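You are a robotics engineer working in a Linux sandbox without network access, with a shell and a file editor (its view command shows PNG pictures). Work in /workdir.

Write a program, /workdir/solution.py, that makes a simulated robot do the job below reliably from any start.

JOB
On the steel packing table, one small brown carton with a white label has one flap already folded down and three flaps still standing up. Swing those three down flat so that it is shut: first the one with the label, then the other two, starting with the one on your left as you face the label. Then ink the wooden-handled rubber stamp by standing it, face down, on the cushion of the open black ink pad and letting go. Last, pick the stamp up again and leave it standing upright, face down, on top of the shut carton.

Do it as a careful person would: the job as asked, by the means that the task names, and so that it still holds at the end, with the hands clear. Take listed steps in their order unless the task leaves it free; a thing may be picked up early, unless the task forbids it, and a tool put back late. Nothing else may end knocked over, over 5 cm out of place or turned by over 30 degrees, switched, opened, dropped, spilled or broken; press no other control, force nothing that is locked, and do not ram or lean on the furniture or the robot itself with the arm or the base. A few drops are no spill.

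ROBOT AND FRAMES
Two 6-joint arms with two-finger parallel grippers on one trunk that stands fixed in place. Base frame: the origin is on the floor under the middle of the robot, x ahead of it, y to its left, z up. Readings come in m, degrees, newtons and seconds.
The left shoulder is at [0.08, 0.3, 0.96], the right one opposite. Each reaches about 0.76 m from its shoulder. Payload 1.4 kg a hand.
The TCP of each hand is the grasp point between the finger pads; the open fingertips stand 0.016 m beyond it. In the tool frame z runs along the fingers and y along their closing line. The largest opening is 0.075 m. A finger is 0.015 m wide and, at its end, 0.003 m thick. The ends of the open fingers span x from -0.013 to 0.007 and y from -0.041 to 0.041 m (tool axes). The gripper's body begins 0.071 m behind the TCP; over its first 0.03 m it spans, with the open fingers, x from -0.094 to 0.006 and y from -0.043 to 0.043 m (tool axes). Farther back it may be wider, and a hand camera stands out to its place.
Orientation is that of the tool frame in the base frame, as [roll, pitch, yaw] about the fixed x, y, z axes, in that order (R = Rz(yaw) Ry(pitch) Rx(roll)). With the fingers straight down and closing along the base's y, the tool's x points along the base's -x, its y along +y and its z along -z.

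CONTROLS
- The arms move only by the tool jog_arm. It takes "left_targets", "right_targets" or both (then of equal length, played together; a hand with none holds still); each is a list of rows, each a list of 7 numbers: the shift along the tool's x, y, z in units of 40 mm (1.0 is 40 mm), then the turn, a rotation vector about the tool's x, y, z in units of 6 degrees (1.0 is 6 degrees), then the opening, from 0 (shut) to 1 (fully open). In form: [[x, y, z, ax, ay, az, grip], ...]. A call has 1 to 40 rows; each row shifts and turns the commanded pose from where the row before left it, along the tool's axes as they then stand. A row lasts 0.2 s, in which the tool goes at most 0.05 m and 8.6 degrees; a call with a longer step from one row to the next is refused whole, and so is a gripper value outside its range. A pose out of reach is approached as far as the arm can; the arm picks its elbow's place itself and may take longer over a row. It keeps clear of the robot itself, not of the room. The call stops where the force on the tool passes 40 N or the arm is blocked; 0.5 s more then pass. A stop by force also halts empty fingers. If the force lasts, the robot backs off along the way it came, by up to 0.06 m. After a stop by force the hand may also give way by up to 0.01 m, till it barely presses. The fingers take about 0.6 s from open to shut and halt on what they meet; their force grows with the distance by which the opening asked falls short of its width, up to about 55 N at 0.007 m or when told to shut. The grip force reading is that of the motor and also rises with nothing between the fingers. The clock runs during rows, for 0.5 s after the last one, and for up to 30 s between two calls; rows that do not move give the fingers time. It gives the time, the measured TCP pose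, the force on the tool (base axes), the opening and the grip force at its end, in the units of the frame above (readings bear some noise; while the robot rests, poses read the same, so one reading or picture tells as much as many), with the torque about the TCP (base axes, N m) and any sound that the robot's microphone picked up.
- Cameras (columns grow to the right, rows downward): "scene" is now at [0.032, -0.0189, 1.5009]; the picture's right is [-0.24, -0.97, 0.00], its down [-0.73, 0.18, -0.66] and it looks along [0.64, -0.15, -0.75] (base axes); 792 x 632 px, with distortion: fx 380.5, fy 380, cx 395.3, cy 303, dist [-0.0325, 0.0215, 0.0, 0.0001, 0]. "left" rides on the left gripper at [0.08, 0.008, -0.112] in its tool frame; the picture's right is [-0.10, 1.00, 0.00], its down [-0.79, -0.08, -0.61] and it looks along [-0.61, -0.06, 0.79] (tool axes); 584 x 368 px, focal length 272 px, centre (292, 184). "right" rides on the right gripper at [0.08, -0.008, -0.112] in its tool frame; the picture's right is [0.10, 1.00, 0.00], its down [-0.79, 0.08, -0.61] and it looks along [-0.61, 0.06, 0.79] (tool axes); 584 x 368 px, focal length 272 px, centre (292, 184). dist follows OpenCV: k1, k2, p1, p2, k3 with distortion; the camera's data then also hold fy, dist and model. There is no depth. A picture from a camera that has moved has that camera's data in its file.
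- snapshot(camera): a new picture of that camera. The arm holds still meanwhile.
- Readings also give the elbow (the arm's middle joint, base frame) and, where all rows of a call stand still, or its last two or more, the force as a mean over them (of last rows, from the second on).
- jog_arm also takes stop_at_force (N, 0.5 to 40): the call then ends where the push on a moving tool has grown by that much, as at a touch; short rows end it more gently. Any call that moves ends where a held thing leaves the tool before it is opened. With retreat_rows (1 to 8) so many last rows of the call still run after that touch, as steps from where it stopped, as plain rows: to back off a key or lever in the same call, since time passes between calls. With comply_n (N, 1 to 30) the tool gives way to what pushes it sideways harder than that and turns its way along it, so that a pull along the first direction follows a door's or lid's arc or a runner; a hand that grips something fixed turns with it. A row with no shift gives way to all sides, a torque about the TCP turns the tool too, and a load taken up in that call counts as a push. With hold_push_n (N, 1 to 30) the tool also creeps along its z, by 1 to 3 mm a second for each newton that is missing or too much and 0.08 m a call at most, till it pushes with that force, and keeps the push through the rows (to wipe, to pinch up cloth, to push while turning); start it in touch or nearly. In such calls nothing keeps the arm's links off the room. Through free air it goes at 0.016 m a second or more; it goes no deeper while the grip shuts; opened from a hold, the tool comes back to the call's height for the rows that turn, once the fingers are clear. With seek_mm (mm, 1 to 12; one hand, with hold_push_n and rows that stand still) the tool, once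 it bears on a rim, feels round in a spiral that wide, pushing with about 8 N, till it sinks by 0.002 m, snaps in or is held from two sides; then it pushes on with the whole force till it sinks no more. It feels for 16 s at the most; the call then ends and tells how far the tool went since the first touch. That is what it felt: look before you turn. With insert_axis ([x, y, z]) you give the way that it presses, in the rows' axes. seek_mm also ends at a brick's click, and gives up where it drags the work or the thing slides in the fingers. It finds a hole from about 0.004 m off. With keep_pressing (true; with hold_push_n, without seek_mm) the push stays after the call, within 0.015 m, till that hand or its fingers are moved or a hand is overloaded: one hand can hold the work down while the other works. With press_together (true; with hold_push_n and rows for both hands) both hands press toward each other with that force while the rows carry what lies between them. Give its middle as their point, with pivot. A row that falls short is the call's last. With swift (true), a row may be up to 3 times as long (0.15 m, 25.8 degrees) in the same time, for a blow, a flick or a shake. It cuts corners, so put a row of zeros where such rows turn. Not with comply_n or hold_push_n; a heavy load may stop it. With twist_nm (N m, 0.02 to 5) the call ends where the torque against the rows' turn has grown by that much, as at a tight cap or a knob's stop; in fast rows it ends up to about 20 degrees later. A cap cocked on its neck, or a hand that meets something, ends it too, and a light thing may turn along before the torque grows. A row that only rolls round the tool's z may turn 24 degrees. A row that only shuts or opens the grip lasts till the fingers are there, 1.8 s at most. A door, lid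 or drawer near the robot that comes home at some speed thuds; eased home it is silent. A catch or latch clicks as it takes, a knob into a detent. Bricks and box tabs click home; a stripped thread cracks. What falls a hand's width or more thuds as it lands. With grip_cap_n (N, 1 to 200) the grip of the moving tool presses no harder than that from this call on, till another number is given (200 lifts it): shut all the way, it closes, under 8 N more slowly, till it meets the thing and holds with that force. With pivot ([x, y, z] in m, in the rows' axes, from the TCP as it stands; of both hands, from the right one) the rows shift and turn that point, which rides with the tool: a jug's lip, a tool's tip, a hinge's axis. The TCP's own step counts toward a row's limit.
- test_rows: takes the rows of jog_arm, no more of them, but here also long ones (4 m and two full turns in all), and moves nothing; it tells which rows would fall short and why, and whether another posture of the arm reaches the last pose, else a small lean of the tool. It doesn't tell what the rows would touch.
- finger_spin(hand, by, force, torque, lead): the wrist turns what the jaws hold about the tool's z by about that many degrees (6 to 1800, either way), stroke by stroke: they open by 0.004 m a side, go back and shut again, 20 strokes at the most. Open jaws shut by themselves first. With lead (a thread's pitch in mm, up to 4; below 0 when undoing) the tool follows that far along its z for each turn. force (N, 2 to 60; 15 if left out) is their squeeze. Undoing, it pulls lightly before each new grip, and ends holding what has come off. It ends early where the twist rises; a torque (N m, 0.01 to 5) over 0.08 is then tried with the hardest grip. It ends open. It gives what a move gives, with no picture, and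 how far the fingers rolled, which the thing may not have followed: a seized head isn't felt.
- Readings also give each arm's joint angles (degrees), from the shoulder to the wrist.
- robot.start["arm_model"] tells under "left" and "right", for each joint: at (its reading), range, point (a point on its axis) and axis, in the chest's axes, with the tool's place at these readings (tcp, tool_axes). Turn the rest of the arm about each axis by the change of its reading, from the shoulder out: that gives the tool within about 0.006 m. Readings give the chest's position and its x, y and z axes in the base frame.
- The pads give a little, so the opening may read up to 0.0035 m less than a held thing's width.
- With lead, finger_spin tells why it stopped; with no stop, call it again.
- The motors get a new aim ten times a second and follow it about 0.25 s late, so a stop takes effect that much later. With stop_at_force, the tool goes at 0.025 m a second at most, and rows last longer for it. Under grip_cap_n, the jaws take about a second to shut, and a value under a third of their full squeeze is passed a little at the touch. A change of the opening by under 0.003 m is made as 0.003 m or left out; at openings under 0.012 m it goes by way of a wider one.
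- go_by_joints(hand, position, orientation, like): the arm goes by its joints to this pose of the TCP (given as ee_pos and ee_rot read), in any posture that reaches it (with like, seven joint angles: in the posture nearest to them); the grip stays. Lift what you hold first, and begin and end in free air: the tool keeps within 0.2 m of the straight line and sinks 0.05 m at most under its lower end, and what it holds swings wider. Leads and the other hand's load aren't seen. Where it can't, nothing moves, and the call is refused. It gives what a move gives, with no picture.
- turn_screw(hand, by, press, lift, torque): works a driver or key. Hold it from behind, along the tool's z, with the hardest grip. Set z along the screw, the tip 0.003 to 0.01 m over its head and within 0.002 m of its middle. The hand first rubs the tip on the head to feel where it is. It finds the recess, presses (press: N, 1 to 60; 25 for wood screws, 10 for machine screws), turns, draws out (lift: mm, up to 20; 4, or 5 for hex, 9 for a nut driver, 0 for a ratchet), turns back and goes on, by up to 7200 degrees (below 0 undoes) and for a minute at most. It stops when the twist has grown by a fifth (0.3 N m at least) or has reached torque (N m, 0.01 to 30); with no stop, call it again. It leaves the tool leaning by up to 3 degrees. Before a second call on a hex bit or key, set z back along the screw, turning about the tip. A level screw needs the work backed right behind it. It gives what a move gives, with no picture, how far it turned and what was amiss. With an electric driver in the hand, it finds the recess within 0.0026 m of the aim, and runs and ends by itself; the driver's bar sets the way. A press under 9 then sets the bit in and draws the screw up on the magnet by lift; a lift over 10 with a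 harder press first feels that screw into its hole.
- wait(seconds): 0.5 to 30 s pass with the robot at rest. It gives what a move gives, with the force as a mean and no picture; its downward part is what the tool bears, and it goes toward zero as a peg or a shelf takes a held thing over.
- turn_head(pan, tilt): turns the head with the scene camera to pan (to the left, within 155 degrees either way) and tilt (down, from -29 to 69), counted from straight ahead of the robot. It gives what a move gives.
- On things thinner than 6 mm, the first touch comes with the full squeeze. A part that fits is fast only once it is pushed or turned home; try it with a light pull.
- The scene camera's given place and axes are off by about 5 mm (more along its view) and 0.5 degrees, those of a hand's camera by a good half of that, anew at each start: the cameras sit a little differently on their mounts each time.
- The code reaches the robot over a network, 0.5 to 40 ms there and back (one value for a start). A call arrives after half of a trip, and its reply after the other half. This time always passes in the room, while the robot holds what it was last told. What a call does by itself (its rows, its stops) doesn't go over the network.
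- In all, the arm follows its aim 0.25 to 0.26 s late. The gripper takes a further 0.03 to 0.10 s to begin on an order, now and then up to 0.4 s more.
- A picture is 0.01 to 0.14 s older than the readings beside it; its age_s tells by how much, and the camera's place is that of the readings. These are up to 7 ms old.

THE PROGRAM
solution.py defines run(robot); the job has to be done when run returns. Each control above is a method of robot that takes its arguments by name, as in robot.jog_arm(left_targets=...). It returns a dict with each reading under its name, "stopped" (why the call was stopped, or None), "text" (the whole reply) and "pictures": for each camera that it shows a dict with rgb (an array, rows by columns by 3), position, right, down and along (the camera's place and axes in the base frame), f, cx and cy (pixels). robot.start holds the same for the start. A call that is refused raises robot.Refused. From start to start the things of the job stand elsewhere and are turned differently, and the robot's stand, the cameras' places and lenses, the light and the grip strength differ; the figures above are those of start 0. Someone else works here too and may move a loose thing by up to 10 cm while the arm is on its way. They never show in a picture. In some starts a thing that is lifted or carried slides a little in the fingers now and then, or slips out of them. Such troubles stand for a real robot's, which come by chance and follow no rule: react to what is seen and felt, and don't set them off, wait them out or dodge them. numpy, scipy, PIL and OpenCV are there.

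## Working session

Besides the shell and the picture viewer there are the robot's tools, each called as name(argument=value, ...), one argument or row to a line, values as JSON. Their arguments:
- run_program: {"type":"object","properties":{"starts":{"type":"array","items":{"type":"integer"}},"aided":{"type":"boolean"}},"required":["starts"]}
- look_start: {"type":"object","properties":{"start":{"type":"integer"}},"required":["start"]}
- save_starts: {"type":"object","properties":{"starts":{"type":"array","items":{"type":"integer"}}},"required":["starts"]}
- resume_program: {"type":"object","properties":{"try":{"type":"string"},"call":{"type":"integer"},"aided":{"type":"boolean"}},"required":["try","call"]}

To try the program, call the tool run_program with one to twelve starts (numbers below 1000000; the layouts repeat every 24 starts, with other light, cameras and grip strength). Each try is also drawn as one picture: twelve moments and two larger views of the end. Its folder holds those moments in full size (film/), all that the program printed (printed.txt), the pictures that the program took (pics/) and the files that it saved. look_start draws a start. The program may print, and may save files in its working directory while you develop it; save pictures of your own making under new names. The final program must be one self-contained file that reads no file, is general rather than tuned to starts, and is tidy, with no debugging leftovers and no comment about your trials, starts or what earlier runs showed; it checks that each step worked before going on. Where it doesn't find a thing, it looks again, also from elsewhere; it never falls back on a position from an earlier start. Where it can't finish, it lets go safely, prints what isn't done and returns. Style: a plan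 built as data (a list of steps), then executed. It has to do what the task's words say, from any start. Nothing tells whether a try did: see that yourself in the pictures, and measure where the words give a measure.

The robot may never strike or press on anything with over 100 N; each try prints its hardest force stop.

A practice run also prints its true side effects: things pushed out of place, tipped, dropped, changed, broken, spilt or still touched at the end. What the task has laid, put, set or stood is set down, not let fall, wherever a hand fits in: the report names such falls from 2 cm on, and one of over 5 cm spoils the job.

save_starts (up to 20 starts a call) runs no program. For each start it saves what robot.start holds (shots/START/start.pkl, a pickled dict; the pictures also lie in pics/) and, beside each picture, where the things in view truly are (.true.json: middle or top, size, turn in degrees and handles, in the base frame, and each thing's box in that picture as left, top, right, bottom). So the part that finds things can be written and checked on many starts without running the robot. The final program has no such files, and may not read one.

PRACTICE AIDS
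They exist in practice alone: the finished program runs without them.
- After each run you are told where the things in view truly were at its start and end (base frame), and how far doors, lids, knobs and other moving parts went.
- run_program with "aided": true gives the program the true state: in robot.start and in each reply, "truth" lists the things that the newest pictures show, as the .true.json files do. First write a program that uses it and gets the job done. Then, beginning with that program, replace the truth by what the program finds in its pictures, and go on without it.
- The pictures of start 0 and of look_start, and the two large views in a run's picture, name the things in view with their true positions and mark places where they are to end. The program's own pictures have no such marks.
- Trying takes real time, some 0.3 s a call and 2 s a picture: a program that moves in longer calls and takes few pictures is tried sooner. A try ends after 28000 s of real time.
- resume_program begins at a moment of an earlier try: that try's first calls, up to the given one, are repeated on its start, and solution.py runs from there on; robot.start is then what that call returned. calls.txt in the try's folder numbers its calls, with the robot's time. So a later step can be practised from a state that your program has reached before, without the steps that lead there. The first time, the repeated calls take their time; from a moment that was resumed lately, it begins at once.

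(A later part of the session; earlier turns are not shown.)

```bash
cd /workdir/dev; cat a_head.py; cat e_job.py
```

```text
"""Shut the carton's three flaps, ink the stamp on the pad, stand it on the carton.

Lengths are in metres and angles in radians, in the robot's base frame.  A hand pose is
[x, y, z, azimuth, tilt]: the fingers lean `tilt` from straight down toward `azimuth`
and close along a level line.
"""
import copy
from collections import namedtuple
from contextlib import suppress
from itertools import chain, compress, product

import cv2
import numpy as np
from scipy.spatial.transform import Rotation

DEG = np.pi / 180
UP = np.array([0.0, 0.0, 1.0])
SIDES = ("left", "right")

# The table and the things of the job.
TABLE_Z = 0.800
WORK_AREA = (0.28, 0.92, -0.52, 0.68)       # x and y ranges in which things are looked for
CARTON_AREA = (0.38, 0.86, -0.48, 0.48)
CARTON_HALF = (0.097, 0.090)        # half depth (from the label to the back) and half width
CARTON_HEIGHT = 0.199
CARTON_TOP = 1.003                  # where the shut flaps bear a load
STAMP_HALF = (0.031, 0.016)         # the stamp's block
FACE_HALF = (0.029, 0.0135)         # its rubber face
KNOB_Z = 0.062                      # the knob's middle over the stamp's face
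KNOB_RADIUS = 0.015
CUSHION_Z = 0.814
CUSHION_HALF = (0.048, 0.029)
TRAY_HALF = (0.055, 0.036)          # the open lid is as large and lies beside the tray


class Trouble(Exception):
    """A step cannot be finished."""


def unit(v):
    return np.asarray(v, float) / np.linalg.norm(v)


def heading(angle):
    return np.array([np.cos(angle), np.sin(angle), 0.0])


def wrap(angle, period=2 * np.pi):
    return (angle + period / 2) % period - period / 2


def turned(yaw):
    c, s = np.cos(yaw), np.sin(yaw)
    return np.array([[c, -s, 0.0], [s, c, 0.0], [0.0, 0.0, 1.0]])



# ---------------------------------------------------------------- the job

HEAD_POSES = [(5, 48), (22, 53), (-15, 53), (5, 40)]        # pan and tilt, in degrees
SKID = 0.005                                                # how far a low hand slides outward as it presses
CLEAR_HEIGHT = 1.08                                         # of a hand over the carton


class Job:
    """What is known of the table, and the deeds and checks of which the plan is made."""

    def __init__(self, robot):
        self.robot = robot
        self.arms = [Arm(robot, side) for side in SIDES]
        self.head = None
        self.overview = None            # the scene view in which the things were last found
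        self.backdrop = None            # an overview less the stamp
        self.carton = self.pad = self.stamp = None
        self.unshut = list(FLAPS)
        self.upright = list(FLAPS)      # the flaps that have not been touched
        self.doubted = []               # places at which a hand's camera found no stamp
        self.alarms = []                # places from which something seemed to have gone
        self.carrier = None             # the arm that holds the stamp
        self.hold = None                # how it holds it
        self.pickup = None              # its pose when it had lifted it
        self.failures = []              # the grasps that have failed since the stamp was last taken
        self.clutter = []
        self.spots = []                 # free places on the table
        self.slit_seen = False

    # Looking

    def picture(self):
        return View(self.robot.snapshot(camera="scene")["pictures"]["scene"])

    def scene(self):
        """What the head sees past the arms."""
        view = self.picture()
        for arm in self.arms:
            view = view.without(arm.place, hand_shape(arm.opening), arm.balls())
        return view if self.carrier is None else view.without(balls=stamp_balls(self.load(), 0.014))

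    def load(self):
        """The place of the held stamp."""
        return held_stamp(self.hold, make_pose(self.carrier.point, *self.carrier.aim[3:]))

    def has_lost_stamp(self):
        return self.carrier is not None and self.carrier.opening < 0.018

    def without_stamp(self, view):
        standing = self.stamp is not None and self.carrier is None
        return view.without(balls=stamp_balls(self.stamp, 0.008)) if standing else view

    def overviews(self):
        """Views from the head in one pose after another, in which the carton is found anew."""
        for head in HEAD_POSES:
            if head != self.head:
                self.robot.turn_head(pan=head[0], tilt=head[1])
                self.head = head
            self.overview = self.scene()
            carton = find_carton(self.overview, self.upright, self.carton)
            if carton is not None:
                self.carton = carton
                yield self.overview

    def side_views(self):
        """Views from the hands, held high on either side of the carton, of what it hides from the head."""
        for arm, side in zip(self.arms, (1, -1)):
            if self.carton is not None and self.carrier is None:
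                bearing = arm.bearing(moved(self.carton, [0.0, side * 0.2, 0.0]))
                arm.travel(arm.reaching(bearing, 0.33, 1.06, 20 * DEG), self.blocks())
                view = arm.look()
                seen, match = view.fit_about(arm.point, self.carton, carton_shape(self.upright), any_edge,
                                             (16, 10, 6, 3.5, 2))
                self.withdraw()
                yield view.aligned(seen, self.carton) if match > 0.4 else view

    def survey_carton(self):
        if next(self.overviews(), None) is None:
            raise Trouble("the carton is not to be seen")

    def survey(self):
        """Find the carton, the pad and the stamp, looking again and from elsewhere if need be."""
        pad = None
        for view in chain(self.overviews(), self.side_views()):
            beside = view.without(self.carton, carton_shape([]))
            if pad is None:
                pad = find_pad(self.without_stamp(beside), self.pad)
            if pad is not None:
                self.pad, self.spots = pad, bare_spots(beside, self.carton, pad)
                backdrop = self.backdrop if view is self.overview else None
                stamp = self.stamp if self.carrier else find_stamp(view, self.carton, pad, self.stamp, backdrop,
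                                                                   self.doubted)
                if stamp is not None:
                    self.stamp = stamp
                    self.clutter = [Clutter(self.without_stamp(beside))]
                    return
        raise Trouble(f"the {'ink pad' if pad is None else 'stamp'} is not to be seen")

    def alarm(self, name, place):
        """Break off, since a thing seems to have left that place; unless this has proved wrong before."""
        if all(np.linalg.norm(place[:3] - other[:3]) > 0.005 for other in self.alarms):
            self.alarms.append(place)
            raise Trouble(f"the {name} seems to have moved")

    def watch(self, everything):
        """Make sure that the things still stand where the overview showed them, and that a load is still held."""
        if self.has_lost_stamp():
            raise Trouble("the stamp has slipped out of the fingers")
        view = self.scene()
        things = [("carton", view, self.carton, carton_shape(self.upright), brown_edge)]
        if everything:
            view = view.without(self.carton, carton_shape(self.upright))
            things.append(("ink pad", self.without_stamp(view), self.pad, PAD_SHAPE, black_edge))
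            if self.carrier is None:
                things.append(("stamp", view, self.stamp, STAMP_SHAPE, any_edge))
        for name, view, place, *looks in things:
            if view.kept(self.overview, place, *looks) < 0.7:
                self.alarm(name, place)

    # Going about

    def blocks(self, with_stamp=True):
        blocks = [TABLE, carton_block(self.carton), *self.clutter]
        blocks += [flap_block(self.carton, name) for name in self.upright]
        if self.pad is not None:
            blocks.append(pad_block(self.pad))
        if with_stamp and self.stamp is not None and self.carrier is None:
            blocks.append(stamp_block(self.stamp))
        return blocks

    def clear_view(self):
        for arm in self.arms:
            arm.move([make_pose([*arm.aim[:2], max(arm.aim[2], 0.92)], *arm.aim[3:]),
                      arm.reaching(arm.bearing(arm.aim), 0.26, 1.0, 15 * DEG)])
            arm.move([arm.rest])

    def carton_is_found(self):
        self.survey_carton()
        return True

    def withdraw(self):
        """Bring the empty hands to rest, and one with the stamp back to where it took it."""
        if self.has_lost_stamp():
            self.stamp = level(*self.load()[:2], TABLE_Z, 0.0)
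            self.carrier.load, self.carrier = [], None
        for arm in self.arms:
            goal = self.pickup if arm is self.carrier else arm.rest
            if self.carton is not None and np.linalg.norm(arm.aim - goal) > 0.05:
                arm.travel(goal, self.blocks())
            if arm is not self.carrier and np.linalg.norm(arm.point - arm.aim[:3]) > 0.012:
                arm.aim_where_it_is()       # a move that was cut short has left the aim in doubt
        return True

    # The flaps

    def sight_carton(self, arm):
        """Learn from the hand's camera where the hand is beside the open carton."""
        seen, match = arm.look().fit_about(arm.point, self.carton, carton_shape(self.upright), brown_edge,
                                           (16, 10, 6, 3.5, 2))
        shift = put(self.carton, (arm.point - seen[:3]) @ axes_of(seen)) - arm.point
        if match < 0.38 or np.linalg.norm(shift) > 0.045:
            return False
        for other in self.arms:
            other.correct(shift if other is arm else shift * [0.7, 0.7, 0.0])
        return True

    def finger_angle(self, arm, name):
        """The angle at which the fingertips would hold a flap."""
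        tip = (put(arm.place, FINGERTIP) - self.carton[:3]) @ axes_of(self.carton) - on_flap(name, 0.0, 0.0, 0.0)
        return np.arctan2(-tip @ FLAPS[name]["out"], tip[2])

    def fold(self, name):
        """Swing a flap down with the tips of the shut fingers."""
        self.survey_carton()
        arm, push = choose_push(self.arms, self.carton, name, self.unshut)
        start = push_start(self.carton, name, *push)
        arm.grip = 0.0
        arm.travel(start, self.blocks() + [flap_block(self.carton, name)], lambda: self.watch(False))
        sighted = len(self.upright) == len(FLAPS) and self.sight_carton(arm)
        arm.settle(start[:3], 0.004)
        end = (75 if name != "label" else 78 if sighted else 60) * DEG
        self.upright = [other for other in self.upright if other != name]
        try:
            arm.move([push_pose(self.carton, name, angle, *push) for angle in np.linspace(-40 * DEG, end, 12)], 0.01)
            if name == "label":
                self.level_label_flap(arm, (100 if sighted else 110) * DEG)
            else:
                arm.sink(push_pose(self.carton, name, 90 * DEG, *push)[2] - 0.025)
        finally:
            with suppress(Trouble):         # as high as the arm reaches will do
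                arm.move([make_pose([*arm.aim[:2], CLEAR_HEIGHT], *arm.aim[3:])], 0.015)

    def level_label_flap(self, arm, farthest):
        """Nothing stops this flap, so it is eased down till it is seen to lie level.

        The head sees the slit open one step sooner than the hand does, if nothing hides it."""
        self.slit_seen = False
        while self.finger_angle(arm, "label") < farthest and arm.point[2] - arm.aim[2] < 0.03:
            if self.slit_seen or slit_shows(arm.look(), self.carton, (-0.06, 0.06), 0.03) >= 0.85:
                self.slit_seen = True
                return
            view = self.picture()
            self.slit_seen = any(slit_shows(view, self.carton, span, 0.007) >= 0.7
                                 for span in ((0.035, 0.075), (-0.075, -0.035)))
            arm.move([shifted(arm.aim, -0.003 * UP)], 0.003)

    def flap_is_shut(self, name):
        self.survey_carton()
        slit = slit_shows(self.overview, self.carton, (0.015, 0.05) if name == "left" else (-0.05, -0.015), 0.007)
        if name == "label":
            shut = self.slit_seen or slit > 0.7
        else:
            shut = slit < 0.5 and side_flap_angle(self.overview, self.carton, name) >= 83 * DEG
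        if shut:
            self.unshut.remove(name)
        return shut

    # The stamp

    def sight_stamp(self, arm, stamp):
        """The stamp as the hand's camera sees it near that place, or None."""
        sure = stands(stamp) and arm is not self.carrier
        seen, match = arm.look().fit_about(knob_of(stamp), stamp, STAMP_SHAPE, any_edge, (10, 6, 3.5, 2, 1.3),
                                           (3.5 if sure else 8) * DEG)
        return seen if match >= 0.48 and np.linalg.norm(knob_of(seen) - knob_of(stamp)) < 0.04 else None

    def line_up(self, arm, grasp):
        """Bring the open fingers round the knob, looking after each move; the stamp as it was last seen."""
        for distance in (STAND_OFF, 0.03) + 5 * (0.0,):
            point = backed_off(grasp, distance)[:3]
            arm.move([shifted(arm.aim, point - arm.point)], 0.01)
            arm.settle(point, 0.003, 2)
            seen = self.sight_stamp(arm, self.stamp)
            if seen is None:
                self.doubted.append(self.stamp)
                raise Trouble("the stamp is not where it was seen")
            shift = knob_of(self.stamp) - knob_of(seen)
            if np.linalg.norm(shift[:2]) > 0.022:
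                self.alarm("stamp", self.stamp)
            arm.correct(shift)
            if distance == 0 and (np.abs((point - arm.point) @ arm.axes) < (0.004, 0.004, 0.006)).all():
                return moved(seen, shift)
        raise Trouble("the fingers do not get round the knob")

    def take_stamp(self, arm, azimuth, tilt):
        """Take the stamp by its knob and lift it."""
        grasp = grasp_pose(self.stamp, azimuth, tilt)
        opening = arm.grip = 1.0 if stands(self.stamp) else LOW_OPENING / 0.075
        arm.travel(backed_off(grasp, STAND_OFF), self.blocks(), lambda: self.watch(True))
        try:
            seen = self.line_up(arm, grasp)
            arm.set_grip(0.0, grip_cap_n=25)
            arm.set_grip(0.0)
            if not 0.02 < arm.opening < 0.038:
                raise Trouble("the fingers missed the knob")
        except Trouble:
            self.failures.append((arm, azimuth, tilt))
            arm.set_grip(opening)
            arm.move([backed_off(grasp, STAND_OFF)], 0.015)
            raise
        self.backdrop = self.overview.without(balls=stamp_balls(self.stamp, 0.014))
        self.carrier, self.pickup, self.failures = arm, shifted(grasp, LIFT * UP), []
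        self.note_hold(level(*self.stamp[:3], seen[3]) if stands(self.stamp) else seen)
        arm.move([shifted(arm.aim, LIFT * UP)], 0.01)
        arm.settle(self.pickup[:3], 0.008)

    def note_hold(self, stamp):
        arm = self.carrier
        hold = hold_of(stamp, make_pose(arm.point, *arm.aim[3:]))
        self.hold = hold._replace(knob=hold.knob * [1, 0, 1])
        balls = stamp_balls(self.load()) + stamp_balls(moved(self.load(), -SAG * UP))
        arm.load = [(*((centre - arm.point) @ arm.aim_axes), radius) for *centre, radius in balls]

    def has_slid(self):
        """Whether the held stamp is seen to have slid in the fingers; its new hold is then noted."""
        expected = self.load()
        seen = self.sight_stamp(self.carrier, expected)
        slid = seen is not None and np.linalg.norm(put(seen, FACE) - put(expected, FACE), axis=1).max() > 0.013
        if slid:
            self.note_hold(seen)
        return slid

    def carry_stamp(self, goals, spots):
        """Bring the held stamp over the best of the goals, else over a spot; the hand's pose for letting go."""
        arm, blocks = self.carrier, self.blocks()
        for _ in range(3):
            pose = choose_release(arm, self.hold, goals, blocks)
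            if pose is None:
                pose = choose_laying(arm, self.hold, spots, blocks)
            if pose is None:
                raise Trouble("the hand has no place for the stamp")
            arrivals = [shifted(pose, (HOVER + rise) * UP) for rise in (SAG, SAG / 2, 0.0)]
            arm.travel(arrivals[arm.room(arrivals, blocks).argmax()], blocks,
                       lambda: self.watch(not on_carton_level(held_stamp(self.hold, pose))))
            arm.settle(pose[:3] + HOVER * UP, 0.003)
            if not self.has_slid():
                return pose
        raise Trouble("the stamp keeps sliding in the fingers")

    def set_stamp_down(self, pose):
        """Lower the hand toward the pose till the stamp rests, and let go."""
        arm, hover = self.carrier, self.carrier.aim
        place = held_stamp(self.hold, pose)
        skid = 0.0 if on_carton_level(place) else SKID
        arm.move([shifted(hover, -0.012 * UP)], 0.005)
        if not arm.sink(pose[2] - 0.03, (pose[:3] - skid * heading(arm.bearing(pose)))[:2]):
            arm.move([hover], 0.01)
            raise Trouble("the stamp found nothing to rest on")
        place = moved(place, (arm.point - pose[:3]) * [1, 1, 0])
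        self.stamp = level(*foot_of(place), pose[3] + self.hold.twist) if stands(place) else place
        self.carrier, arm.load = None, []
        arm.set_grip(1.0 if stands(place) else LOW_OPENING / 0.075)
        arm.move([backed_off(arm.aim, STAND_OFF)], 0.015)

    def put_stamp_back(self):
        """Leave a stamp that is still in hand where it was taken."""
        self.withdraw()
        if self.carrier is not None:
            self.set_stamp_down(shifted(self.pickup, -LIFT * UP))
            self.withdraw()

    def fetch_stamp(self, goals):
        """Take the stamp in a way that suits the goals, or, if it lies, in one that helps to raise it."""
        blocks = self.blocks(with_stamp=False)
        if stands(self.stamp):
            grasp = choose_grasp(self.arms, self.stamp, goals, blocks, self.failures)
        else:
            grasp = choose_low_grasp(self.arms, self.stamp, RAISING_WAYS + SHIFTING_WAYS, blocks, self.failures)
        if grasp is None:
            self.doubted.append(self.stamp)
            raise Trouble("no hand can take the stamp")
        self.take_stamp(*grasp)

    def move_stamp(self, goals_at):
        """Stand the stamp at one of the goals that `goals_at` gives for the things as they are found.

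        Where that cannot be done in one go, it is put on a free spot from which it can.
        A hold that has led to trouble twice is given up."""
        try:
            self.survey()
            spots = sorted(self.spots, key=lambda spot: min(abs(arm.radius(spot) - 0.43) for arm in self.arms)
                           + 0.3 * np.linalg.norm(spot - self.stamp[:3]))
            goals = goals_at() + spot_goals(spots[:20])
            if self.carrier is None:
                self.fetch_stamp(goals)
            self.set_stamp_down(self.carry_stamp(goals, spots))
        except Trouble:
            if self.carrier is not None:
                self.failures.append((self.carrier, *self.pickup[3:]))
                if len(self.failures) >= 2:
                    self.put_stamp_back()
            raise

    def ink_stamp(self):
        self.move_stamp(lambda: cushion_goals(self.pad))

    def stamp_stands_free(self):
        if self.carrier is not None:
            return False
        self.survey()
        return stands(self.stamp)

    def stamp_is_on_cushion(self):
        return self.stamp_stands_free() and cushion_margin(self.pad, self.stamp) >= 0.001

    def stamp_carton(self):
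        self.move_stamp(lambda: carton_goals(self.carton))

    def stamp_is_on_carton(self):
        return (self.stamp_stands_free() and on_carton_level(self.stamp)
                and all(lies_over(corner, self.carton, CARTON_HALF) for corner in put(self.stamp, FACE)))


Step = namedtuple("Step", "title deed check details", defaults=[()])

PLAN = [
    Step("bring the arms out of the view", Job.clear_view, Job.carton_is_found),
    Step("shut the flap with the label", Job.fold, Job.flap_is_shut, ("label",)),
    Step("shut the left flap", Job.fold, Job.flap_is_shut, ("left",)),
    Step("shut the right flap", Job.fold, Job.flap_is_shut, ("right",)),
    Step("stand the stamp on the ink pad's cushion", Job.ink_stamp, Job.stamp_is_on_cushion),
    Step("stand the stamp on the carton", Job.stamp_carton, Job.stamp_is_on_carton),
]
GIVING_UP = Step("let go of the stamp", Job.put_stamp_back, lambda job: job.carrier is None)
ATTEMPTS = 10


def carry_out(job, step):
    """Do a step and withdraw the hands till its check holds; False if it does not after all attempts."""
    def tried(action, *details):
        try:
            return action(job, *details)
        except (Trouble, job.robot.Refused) as trouble:
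            print(f"{step.title}: {trouble}")
            return False

    for _ in range(ATTEMPTS):
        tried(step.deed, *step.details)
        if tried(Job.withdraw) and tried(step.check, *step.details):
            return True
        print(f"{step.title}: not yet done")
    return False


def run(robot):
    job = Job(robot)
    for number, step in enumerate(PLAN):
        if not carry_out(job, step):
            carry_out(job, GIVING_UP)
            print("Not done:", "; ".join(step.title for step in PLAN[number:]))
            return
    print("The carton is shut and the inked stamp stands on it.")
```

```bash
cd /workdir/dev; cat d_geom.py; cat c_arm.py
```

```text
# ---------------------------------------------------------------- ways to handle the things

FINGERTIP = np.array([0.007, 0.0, 0.016])       # the shut fingers' lower corner, tool frame
PUSH_RADIUS = 0.062                             # how far from its hinge a flap is pushed
GRASP = np.array([-0.007, 0.0, -0.004])         # where the knob's middle lies in the fingers
LOW_GRASP = np.array([-0.002, 0.0, 0.003])      # the same for a stamp that lies
LOW_OPENING = 0.057
STAND_OFF = 0.07                                # from how far the open hand comes to the stamp
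LIFT = 0.045                                    # how high the stamp is lifted
HOVER = 0.032                                   # how high the stamp is brought over its goal
SAG = 0.025                                     # how far a hand that carries it may hang below its aim


def flap_block(carton, name):
    corners = flap_corners(name, 0.0)
    low, high = corners.min(axis=0), corners.max(axis=0)
    return Block(put(carton, (low + high) / 2), carton[3], (high - low) / 2 + 0.002)


def carton_block(carton, height=CARTON_TOP - TABLE_Z):
    return Block(put(carton, height / 2 * UP), carton[3], [*CARTON_HALF, height / 2])


def pad_block(pad):
    return Block(put(pad, 0.008 * UP), pad[3], [*TRAY_HALF, 0.008])


def stamp_block(stamp):
    points = put(stamp, np.vstack(STAMP_SHAPE)) @ turned(stamp[3])
    low, high = points.min(axis=0), points.max(axis=0)
    return Block(turned(stamp[3]) @ (low + high) / 2, stamp[3], (high - low) / 2)


def push_pose(carton, name, angle, along, azimuth, tilt):
    point = put(carton, on_flap(name, angle, PUSH_RADIUS, along))
    return make_pose(point - tool_axes(azimuth, tilt) @ FINGERTIP, azimuth, tilt)


def push_start(carton, name, *push):
    return shifted(push_pose(carton, name, -40 * DEG, *push), 0.015 * turned(carton[3]) @ FLAPS[name]["out"])


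def choose_push(arms, carton, name, standing):
    """The arm, the place along the hinge and the hand's direction for swinging a flap down."""
    others = [flap_block(carton, other) for other in standing if other != name]
    ahead = [carton_block(carton), flap_block(carton, name), *others]
    below = [carton_block(carton, CARTON_HEIGHT - 0.025)]
    inward = -turned(carton[3]) @ FLAPS[name]["out"]
    near = -np.sign(np.cross(inward, UP) @ heading(carton[3]))
    spots = (0.0, 0.015, -0.015, 0.03, -0.03) if name == "label" else near * np.array([0.03, 0.05, 0.065])
    options = []
    for arm in arms:
        for along in spots:
            bearing = arm.bearing(put(carton, on_flap(name, 90 * DEG, PUSH_RADIUS, along)))
            for skew in np.arange(-30, 31, 10) * DEG:
                for tilt in np.arange(35, 71, 5) * DEG:
                    cost = (abs(skew) + abs(tilt - 45 * DEG) + 4 * abs(along)
                            - heading(bearing + skew) @ inward)
                    options.append((cost, arm, along, bearing + skew, tilt))
    for need in (0.022, 0.012, 0.005):
        for _, arm, *push in sorted(options, key=lambda option: option[0]):
            arc = [push_pose(carton, name, angle * DEG, *push) for angle in (-20, 0, 30, 60, 95)]
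            if (arm.room([push_start(carton, name, *push)], ahead, 0.0).min() >= need
                    and arm.room(arc, others, 0.0).min() >= need
                    and arm.room(arc, below, 0.0).min() >= need / 3):
                return arm, push
    raise Trouble(f"no hand reaches the {name} flap")


# A held stamp: where its knob is in the tool frame, its yaw less the hand's azimuth when it is upright,
# and the hand's tilt at which it is upright.
Hold = namedtuple("Hold", "knob twist lean")


def hold_of(stamp, pose):
    axes = turned(-pose[3]) @ axes_of(stamp)
    incline = np.arctan2(axes[0, 2], axes[2, 2])
    length = axes_of([0, 0, 0, 0, -incline, 0]) @ axes[:, 0]
    knob = (knob_of(stamp) - pose[:3]) @ tool_axes(*pose[3:])
    return Hold(knob, np.arctan2(length[1], length[0]), pose[4] + incline)


def held_stamp(hold, pose):
    axes = axes_of([0, 0, 0, pose[3], hold.lean - pose[4], 0]) @ turned(hold.twist)
    return place_of(pose[:3] + tool_axes(*pose[3:]) @ hold.knob - KNOB_Z * axes[:, 2], axes)


def grasp_pose(stamp, azimuth, tilt):
    knob = GRASP if stands(stamp) else LOW_GRASP
    return make_pose(knob_of(stamp) - tool_axes(azimuth, tilt) @ knob, azimuth, tilt)


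def release_pose(hold, point, azimuth, tilt):
    """The hand's pose at which the held stamp rests on that point."""
    return make_pose(point - foot_of(held_stamp(hold, make_pose(np.zeros(3), azimuth, tilt))), azimuth, tilt)


SKEWS = np.arange(-90, 91, 5) * DEG             # the hand's azimuth less the arm's bearing


def grasp_costs(arm, stamp, tilt, blocks):
    """How awkward each skew is for taking or leaving the stamp at that place."""
    knob = knob_of(stamp)
    poses = [make_pose(knob - tool_axes(azimuth, tilt) @ GRASP, azimuth, tilt) for azimuth in arm.bearing(stamp) + SKEWS]
    poses += [backed_off(pose, STAND_OFF) for pose in poses] + [shifted(pose, HOVER * UP) for pose in poses]
    room = arm.room(poses, blocks, 0.075).reshape(3, -1).min(axis=0)
    return np.where(room > 0.006, np.abs(SKEWS) + 3 * ramp(room, 0.035, 0.005) ** 2, np.inf)


def leaving_costs(arm, tilt, twists, goal, blocks, leeway):
    """How awkward it is to leave the stamp at a goal, for each of its twists in the hand and each skew."""
    askew = np.abs(wrap(twists[:, None] + arm.bearing(goal.place) + SKEWS - goal.place[3], np.pi)) / goal.slack
    return goal.cost + grasp_costs(arm, goal.place, tilt, blocks) + np.where(askew <= leeway, askew ** 2, np.inf)


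def times_failed(failures, arm, azimuth, tilt):
    """How many of the failed grasps (arm, azimuth, tilt) were much like this one."""
    return sum(np.hypot(azimuth - grasp[1], tilt - grasp[2]) < 12 * DEG for grasp in failures if grasp[0] is arm)


def choose_grasp(arms, stamp, goals, blocks, failures):
    """The arm, azimuth and tilt with which the stamp can be taken and brought to one of the goals; or None."""
    best, least = None, np.inf
    for arm in arms:
        azimuths = arm.bearing(stamp) + SKEWS
        for tilt in np.arange(20, 71, 5) * DEG:
            taking = (grasp_costs(arm, stamp, tilt, blocks) + 0.5 * abs(tilt - 40 * DEG)
                      + times_failed(failures, arm, azimuths, tilt))
            for goal in goals:
                if taking.min() + goal.cost < least:
                    costs = taking + (leaving_costs(arm, tilt, stamp[3] - azimuths, goal, blocks, 1.0)
                                      + 0.4 * np.abs(SKEWS - SKEWS[:, None])).min(axis=1)
                    if costs.min() < least:
                        best, least = (arm, azimuths[costs.argmin()], tilt), costs.min()
    return best


def choose_release(arm, hold, goals, blocks):
    """The hand's pose for standing the stamp that it holds at the best of the goals; or None.

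    A stamp that is let go with a slight lean rights itself, the more so along its length."""
    best, least = None, np.inf
    most = (17 + 15 * np.cos(hold.twist) ** 2) * DEG
    for goal in goals:
        for lean in sorted(np.arange(-30, 31, 5) * DEG, key=abs):
            if abs(lean) <= most and goal.cost + 6 * abs(lean) < least:
                tilt = hold.lean + lean
                costs = (leaving_costs(arm, tilt, np.array([hold.twist]), goal, blocks, 1.5)[0]
                         + 6 * abs(lean) + 0.4 * np.abs(SKEWS - arm.polar(arm.aim)[4]))
                if costs.min() < least:
                    azimuth = arm.bearing(goal.place) + SKEWS[costs.argmin()]
                    best, least = release_pose(hold, goal.place[:3], azimuth, tilt), costs.min()
    return best


# Ways to take a stamp that lies: the hand's azimuth less the handle's heading, and its tilt, in degrees.
# After those of the first kind the hand can turn it upright, after the others only lay it elsewhere.
RAISING_WAYS = [(0, -25), (0, -20), (0, -15), (180, 50)]
SHIFTING_WAYS = [(turn + side * slant, tilt) for slant in (0, 15, 30, 45) for tilt in (30, 20, 40, 10, 0, 50)
                 for turn in (0, 180) for side in (-1, 1)]


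def has_low_room(arm, pose, blocks):
    return arm.room([shifted(pose, 0.008 * UP), shifted(pose, LIFT * UP), backed_off(pose, STAND_OFF)],
                    blocks, LOW_OPENING).min() > 0.004


def choose_low_grasp(arms, stamp, ways, blocks, failures=()):
    """The arm, azimuth and tilt of the first of those ways in which a lying stamp can be taken; or None."""
    handle = axes_of(stamp)[:, 2]
    for turn, tilt in np.array(ways) * DEG:
        for arm in sorted(arms, key=lambda arm: arm.radius(stamp)):
            azimuth = arm.bearing(stamp) + wrap(np.arctan2(handle[1], handle[0]) + turn - arm.bearing(stamp))
            if (not times_failed(failures, arm, azimuth, tilt)
                    and has_low_room(arm, grasp_pose(stamp, azimuth, tilt), blocks)):
                return arm, azimuth, tilt
    return None


def choose_laying(arm, hold, spots, blocks):
    """The hand's pose for laying the stamp on a spot so that it can be raised from there; else just laid; or None."""
    poses = [release_pose(hold, spot, arm.bearing(spot) + skew, arm.aim[4])
             for spot in spots for skew in sorted(SKEWS[::3], key=abs)]
    poses = [pose for pose in poses if has_low_room(arm, pose, blocks)]

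    def raisable(pose):
        stamp = held_stamp(hold, pose)
        return all(choose_low_grasp([arm], stamp + [0.02, 0, 0, error, 0, 0], RAISING_WAYS, blocks)
                   for error in (-12 * DEG, 12 * DEG))

    return next(filter(raisable, poses), poses[0] if poses else None)


Goal = namedtuple("Goal", "place slack cost")   # slack: how far the stamp's yaw may differ from the place's


def cushion_goals(pad):
    return [Goal(level(*pad[:2], CUSHION_Z, pad[3]), 14 * DEG, 0.0)]


def spot_goals(spots):
    """Places on the table, for a stamp that cannot be brought to its goal in one go."""
    return [Goal(level(*spot, 0.0), np.pi, 10.0 + 0.1 * rank) for rank, spot in enumerate(spots)]


def carton_goals(carton):
    """Places on the left flap, which lies flattest, or else on the right one."""
    return [Goal(level(*put(carton, [-forward, side * 0.045, 0])[:2], CARTON_TOP, carton[3]), np.pi,
                 20 * forward + 0.3 * (side < 0))
            for forward in (0.0, 0.015, 0.03, 0.05) for side in (1, -1)]


# ---------------------------------------------------------------- arms

def tool_axes(azimuth, tilt):
    c, s = np.cos(tilt), np.sin(tilt)
    return turned(azimuth) @ np.array([[-c, 0.0, s], [0.0, 1.0, 0.0], [-s, 0.0, -c]])


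def make_pose(point, azimuth, tilt):
    return np.array([*point, azimuth, tilt])


def shifted(pose, shift):
    return make_pose(pose[:3] + shift, *pose[3:])


def backed_off(pose, distance):
    return shifted(pose, -distance * tool_axes(*pose[3:])[:, 2])


def fill_in(poses, step=0.03, turn=6 * DEG):
    """Poses along the straight lines between the given ones, without the first."""
    out = []
    for a, b in zip(poses, poses[1:]):
        d = b - a
        n = int(np.ceil(max(np.linalg.norm(d[:3]) / step, np.hypot(*d[3:]) / turn, 1e-9)))
        out += [a + d * (i + 1) / n for i in range(n)]
    return out


class Block:
    """An upright box that the arm keeps clear of."""

    def __init__(self, centre, yaw, half):
        self.centre, self.axes, self.half = np.array(centre), turned(yaw), np.array(half)

    def distance(self, points):
        d = np.abs((points - self.centre) @ self.axes) - self.half
        return np.linalg.norm(np.maximum(d, 0), axis=-1) + np.minimum(d.max(axis=-1), 0)


class Clutter:
    """Like a block: the coloured things that a view shows lying on the table."""

    CELL, TOP = 0.005, TABLE_Z + 0.015

    def __init__(self, view):
        x, y = np.meshgrid(np.arange(*WORK_AREA[:2], self.CELL), np.arange(*WORK_AREA[2:], self.CELL), indexing="ij")
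        pixels = view.project(np.dstack([x, y, np.full(x.shape, self.TOP)]))
        coloured = np.uint8((view.colour(pixels)[..., 1] > 0.27) & (view.read(view.open, pixels) > 0.5))
        covered = cv2.morphologyEx(coloured, cv2.MORPH_CLOSE, np.ones((11, 11)))
        self.gaps = self.CELL * cv2.distanceTransform(1 - covered, cv2.DIST_L2, 3)

    def distance(self, points):
        cells = np.clip((points[..., :2] - WORK_AREA[::2]) / self.CELL, 0, np.array(self.gaps.shape) - 1).astype(int)
        return np.hypot(self.gaps[cells[..., 0], cells[..., 1]], np.maximum(points[..., 2] - self.TOP, 0.0))


TABLE = Block([1.25, 0.0, TABLE_Z - 0.05], 0.0, [1.0, 2.0, 0.05])
TRUNK = [Block([0.0, 0.0, 0.5], 0.0, [0.13, 0.37, 0.52]), Block([0.0, 0.0, 0.45], 0.0, [0.17, 0.42, 0.45])]


def hand_balls(opening):
    """Balls (x, y, z, radius; tool frame) round the hand and its camera."""
    balls = [(-0.044, 0, -0.13, 0.040), (-0.044, 0, -0.17, 0.045),
             (0.04, 0, -0.118, 0.014), (0.085, 0, -0.118, 0.020)]
    for side in (-1, 1):
        balls += [(-0.003, side * (opening / 2 + 0.002), 0.008, 0.010),
                  (-0.012, side * (opening / 2 + 0.004), -0.020, 0.016),
                  (-0.015, side * (opening / 2 + 0.006), -0.050, 0.020),
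                  (-0.045, side * (opening / 2 + 0.006), -0.055, 0.020),
                  (-0.015, side * 0.035, -0.088, 0.025), (-0.072, side * 0.035, -0.088, 0.025)]
    return balls


class Arm:
    """One arm: where it can reach, what its camera shows, and moves through hand poses.

    Its poses are those at which the scene camera would see the hand: the readings plus `offset`."""

    def __init__(self, robot, side):
        self.robot, self.side = robot, side
        start, keep = robot.start, [0, 1, 3, 4, 5, 6]
        model = start["arm_model"][side]
        chest, frame = np.array(start["chest position"]), np.array(start["chest axes"])
        points = np.array(model["point"])[keep] @ frame + chest
        axes = np.array(model["axis"])[keep] @ frame
        tcp = np.array(model["tcp"]) @ frame + chest
        tool = (np.array(model["tool_axes"]) @ frame).T
        wrist = points[5] + axes[5] * ((points[4] - points[5]) @ axes[5])
        self.wrist = tool.T @ (wrist - tcp)
        self.base = np.array([*points[0, :2], points[1, 2]])
        self.lengths = np.linalg.norm(np.diff([self.base, *points[1:4], wrist], axis=0), axis=1)
        self.sense = np.sign([axes[0, 2], 1, 1, 1, axes[4] @ np.cross(axes[3], tool[:, 2]),
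                              axes[5] @ tool[:, 2]])
        self.at = np.array(model["at"])[keep] * DEG
        self.range = np.array(model["range"])[keep] * DEG
        self.offset = np.zeros(3)
        self.zero = self.posture(tcp, tool)[0]
        self.rest = self.reaching(np.sign(self.base[1]) * 60 * DEG, 0.28, 1.0, 20 * DEG)
        self.grip = 1.0
        self.load = []
        self.camera_shift, self.camera_match = np.zeros(3), 0.3
        self.note(start)
        self.aim_where_it_is()
        self.view_of(start["pictures"][side])

    # Where it is and where it can go

    def note(self, reply):
        self.point = reply[self.side + "_ee_pos"] + self.offset
        self.axes = Rotation.from_euler("xyz", reply[self.side + "_ee_rot"], degrees=True).as_matrix()
        self.opening = reply[self.side + "_grip_width"]

    def correct(self, shift):
        """The hand was seen to be this far from where it was thought to be."""
        self.offset, self.point, self.aim = self.offset + shift, self.point + shift, shifted(self.aim, shift)

    @property
    def place(self):
        return place_of(self.point, self.axes)

    def bearing(self, point):
        return np.arctan2(*(point[:2] - self.base[:2])[::-1])

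    def radius(self, point):
        return np.linalg.norm(point[:2] - self.base[:2])

    def reaching(self, bearing, radius, height, tilt, skew=0.0):
        point = self.base + radius * heading(bearing)
        return make_pose([*point[:2], height], bearing + skew, tilt)

    def polar(self, pose):
        """The arguments with which `reaching` gives that pose."""
        return np.array([self.bearing(pose), self.radius(pose), pose[2], pose[4], pose[3] - self.bearing(pose)])

    def posture(self, point, axes):
        """Inverse kinematics: link angles, spare reach, and where elbow, forearm's end and wrist motor are."""
        shoulder, upper, fore, link = self.lengths
        wrist = point - self.offset + axes @ self.wrist - self.base
        swing = np.arctan2(wrist[1], wrist[0])
        plane = turned(swing)
        x, y, z = axes.T @ plane
        pitch = np.arctan2(-z[2], z[0])
        c, s = np.cos(pitch), np.sin(pitch)
        lean = np.arctan2(-z[1], c * z[0] - s * z[2])
        roll = np.arctan2(s * y[0] + c * y[2], -s * x[0] - c * x[2])
        r, h = np.hypot(*wrist[:2]) - link * c - shoulder, wrist[2] + link * s
        span = np.hypot(r, h)
        bend = np.arccos(np.clip((span ** 2 - upper ** 2 - fore ** 2) / (2 * upper * fore), -1, 1))
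        lift = np.arctan2(-h, r) - np.arctan2(fore * np.sin(bend), upper + fore * np.cos(bend))
        ends = np.array([[shoulder + upper * np.cos(lift), 0, -upper * np.sin(lift)], [shoulder + r, 0, h],
                         [shoulder + r + link * c + 0.06 * s, 0, h - link * s + 0.06 * c]])
        angles = np.array([swing, lift, bend, pitch - lift - bend, lean, roll])
        return angles, upper + fore - span, ends @ plane.T + self.base + self.offset

    def room(self, poses, blocks, opening=None):
        """For each pose, the least gap to the blocks, to the trunk and to the limits of the arm's reach.

        It holds for the hand as it is, or for the empty hand with the given opening."""
        if opening is not None:
            balls = np.array(hand_balls(opening))
        else:
            balls = np.array(hand_balls(2 * KNOB_RADIUS if self.load else 0.075 * self.grip) + self.load)
        radii = np.r_[balls[:, 3], [0.05] * 5, 0.035]
        points, limits = [], []
        for pose in poses:
            axes = tool_axes(*pose[3:])
            angles, spare, ends = self.posture(pose[:3], axes)
            joints = self.at + self.sense * wrap(angles - self.zero)
            slack = min(*(joints - self.range[:, 0]), *(self.range[:, 1] - joints), 74 * DEG - abs(angles[4]))
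            limits.append(min(spare, 0.2 * slack))
            points.append(np.vstack([balls[:, :3] @ axes.T + pose[:3], np.linspace(*ends[:2], 5), ends[2]]))
        gaps = [(block.distance(np.array(points)) - radii).min(axis=1) for block in blocks + TRUNK]
        return np.min([limits] + gaps, axis=0)

    def route(self, goal, blocks):
        """The legs of the shortest of some ways to the goal that keep clear of the blocks, or None."""
        start = self.aim
        tight = self.room([start, goal], blocks) - 0.003
        nearest = min(start[0], goal[0]) - 0.03 if self.load else -np.inf

        def stations(pose):
            bearing, radius, height, tilt, skew = self.polar(pose)
            others = [self.reaching(bearing, max(radius - pull, min(radius, 0.26)), height + rise,
                                    tilt if self.load else max(tilt, min(3 * rise, 0.7)), skew * (pull < 0.1))
                      for pull in (0.0, 0.04, 0.08, 0.12, 0.17, 0.26) for rise in (0.0, 0.06, 0.14, 0.18, 0.22)]
            return others[:1] + list(compress(others[1:], self.room(others[1:], blocks) > 0.0))

        def swing(a, b):
            count = int(abs(self.bearing(a) - self.bearing(b)) / (15 * DEG)) + 2
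            return [self.reaching(*polar) for polar in np.linspace(self.polar(a), self.polar(b), count)[1:]]

        def gap(way):
            """The least room on the way, leaving out the stretches that lead away from tight ends.

            Carrying a load toward the table's edge counts like a narrow place."""
            path = np.array(fill_in(sum(way, [start])))
            room = self.room(path, blocks)
            allowed = np.min([end + 0.2 * np.linalg.norm(path[:, :3] - pose[:3], axis=1)
                              for end, pose in zip(tight, (start, goal))], axis=0)
            return min(np.where(room >= allowed, 1.0, room).min(), 0.03 + 0.2 * (path[:, 0].min() - nearest))

        ways = [[[a], swing(a, b), [goal]] for a, b in product(stations(start), stations(goal))]
        ways.sort(key=lambda way: np.linalg.norm(np.diff(sum(way, [start]), axis=0)[:, :3], axis=1).sum())
        gaps = []
        for way in ways:
            gaps.append(gap(way))
            if gaps[-1] >= 0.03:
                break
        return ways[np.argmax(gaps)] if max(gaps) >= 0.006 else None

    # Seeing

    def balls(self):
        """Balls that amply cover the arm as it stands."""
        def row(a, b, radius, count=8):
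            return [(*point, radius) for point in np.linspace(a, b, count)]

        elbow, forearm, motor = self.posture(self.point, self.axes)[2]
        body, wrist, camera = put(self.place, [[-0.044, 0, -0.11], self.wrist, [0.09, 0, -0.12]])
        return ([(*put(self.place, centre), radius + 0.014) for *centre, radius in hand_balls(self.opening)]
                + row(body, wrist, 0.055) + row(body, camera, 0.022) + row(wrist, motor, 0.05, 3)
                + row(wrist, forearm, 0.055, 3) + row(forearm, elbow, 0.06) + row(elbow, self.base, 0.07))

    def view_of(self, picture):
        """The hand camera's view without the hand; the open fingers show how the camera sits."""
        view, hand = View(picture), hand_shape(self.opening)
        view.place += self.offset
        if self.opening > 0.07 and self.camera_match < 0.38:
            seen, match = view.fit(self.place, [0.004] * 3 + [0] * 3, hand[:4], black_edge, (5, 3, 2, 1.3))
            if match > self.camera_match:
                self.camera_shift, self.camera_match = (self.point - seen[:3]) @ self.axes, match
        view.place += self.axes @ self.camera_shift
        return view.without(self.place, hand)

    def look(self):
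        return self.view_of(self.robot.snapshot(camera=self.side)["pictures"][self.side])

    # Moving

    def aim_where_it_is(self):
        azimuth = np.arctan2(-self.axes[0, 1], self.axes[1, 1])
        tilt = np.arctan2(self.axes[:, 2] @ heading(azimuth), -self.axes[2, 2])
        self.aim, self.aim_axes = make_pose(self.point, azimuth, tilt), self.axes

    def move(self, poses, step=0.03, **options):
        """Go through the poses in straight lines."""
        rows, aim, aim_axes = [], self.aim, self.aim_axes
        for pose in fill_in([aim, *poses], step):
            axes = tool_axes(*pose[3:])
            shift = aim_axes.T @ (pose[:3] - aim[:3]) / 0.04
            turn = Rotation.from_matrix(aim_axes.T @ axes).as_rotvec() / (6 * DEG)
            parts = int(np.linalg.norm(turn) / 1.4) + 1
            rows += [np.r_[shift * (part == 0), turn / parts, self.grip].tolist() for part in range(parts)]
            aim, aim_axes = pose, axes
        for first in range(0, len(rows), 40):
            reply = self.robot.jog_arm(**{self.side + "_targets": rows[first:first + 40]}, **options)
            self.note(reply)
            if reply["stopped"] or "out of reach" in reply["text"] and not np.allclose(poses, self.aim):
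                self.aim_where_it_is()
                raise Trouble(f"the {self.side} arm did not get there: {reply['stopped'] or 'out of reach'}")
        self.aim, self.aim_axes = aim, aim_axes

    def set_grip(self, grip, **options):
        self.grip = float(grip)
        self.move([self.aim] * 5, **options)

    def settle(self, point, within=0.002, tries=4):
        """Make up for the soft joints: shift the aim till the hand is at the point."""
        for _ in range(tries):
            miss = point - self.point
            if np.linalg.norm(miss) < within:
                return
            self.move([shifted(self.aim, miss)], 0.008)

    def sink(self, floor, spot=None):
        """Lower the hand gently, onto the spot if one is given, till it rests on something.

        False if it gets to the floor's height."""
        heights = [np.inf, self.point[2]]
        while self.point[2] > floor:
            aside = (0.0, 0.0) if spot is None else np.clip(0.8 * (spot - self.point[:2]), -0.003, 0.003)
            self.move([shifted(self.aim, [*aside, -0.005])], 0.003)
            heights.append(self.point[2])
            lag = self.point[2] - self.aim[2]
            if lag > 0.032 or lag > 0.02 and heights[-3] - heights[-1] < 0.002:
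                self.move([shifted(self.aim, (lag - 0.008) * UP)], 0.008)
                return True
        return False

    def travel(self, goal, blocks, watch=lambda: None):
        """Go round the blocks to the goal; `watch` is called after each leg."""
        way = self.route(goal, blocks)
        if way is None:
            raise Trouble(f"the {self.side} arm has no clear way")
        for leg in way:
            if not np.allclose(leg[-1], self.aim, atol=1e-4):
                self.move(leg, 0.02 if self.load else 0.03)
                watch()
```

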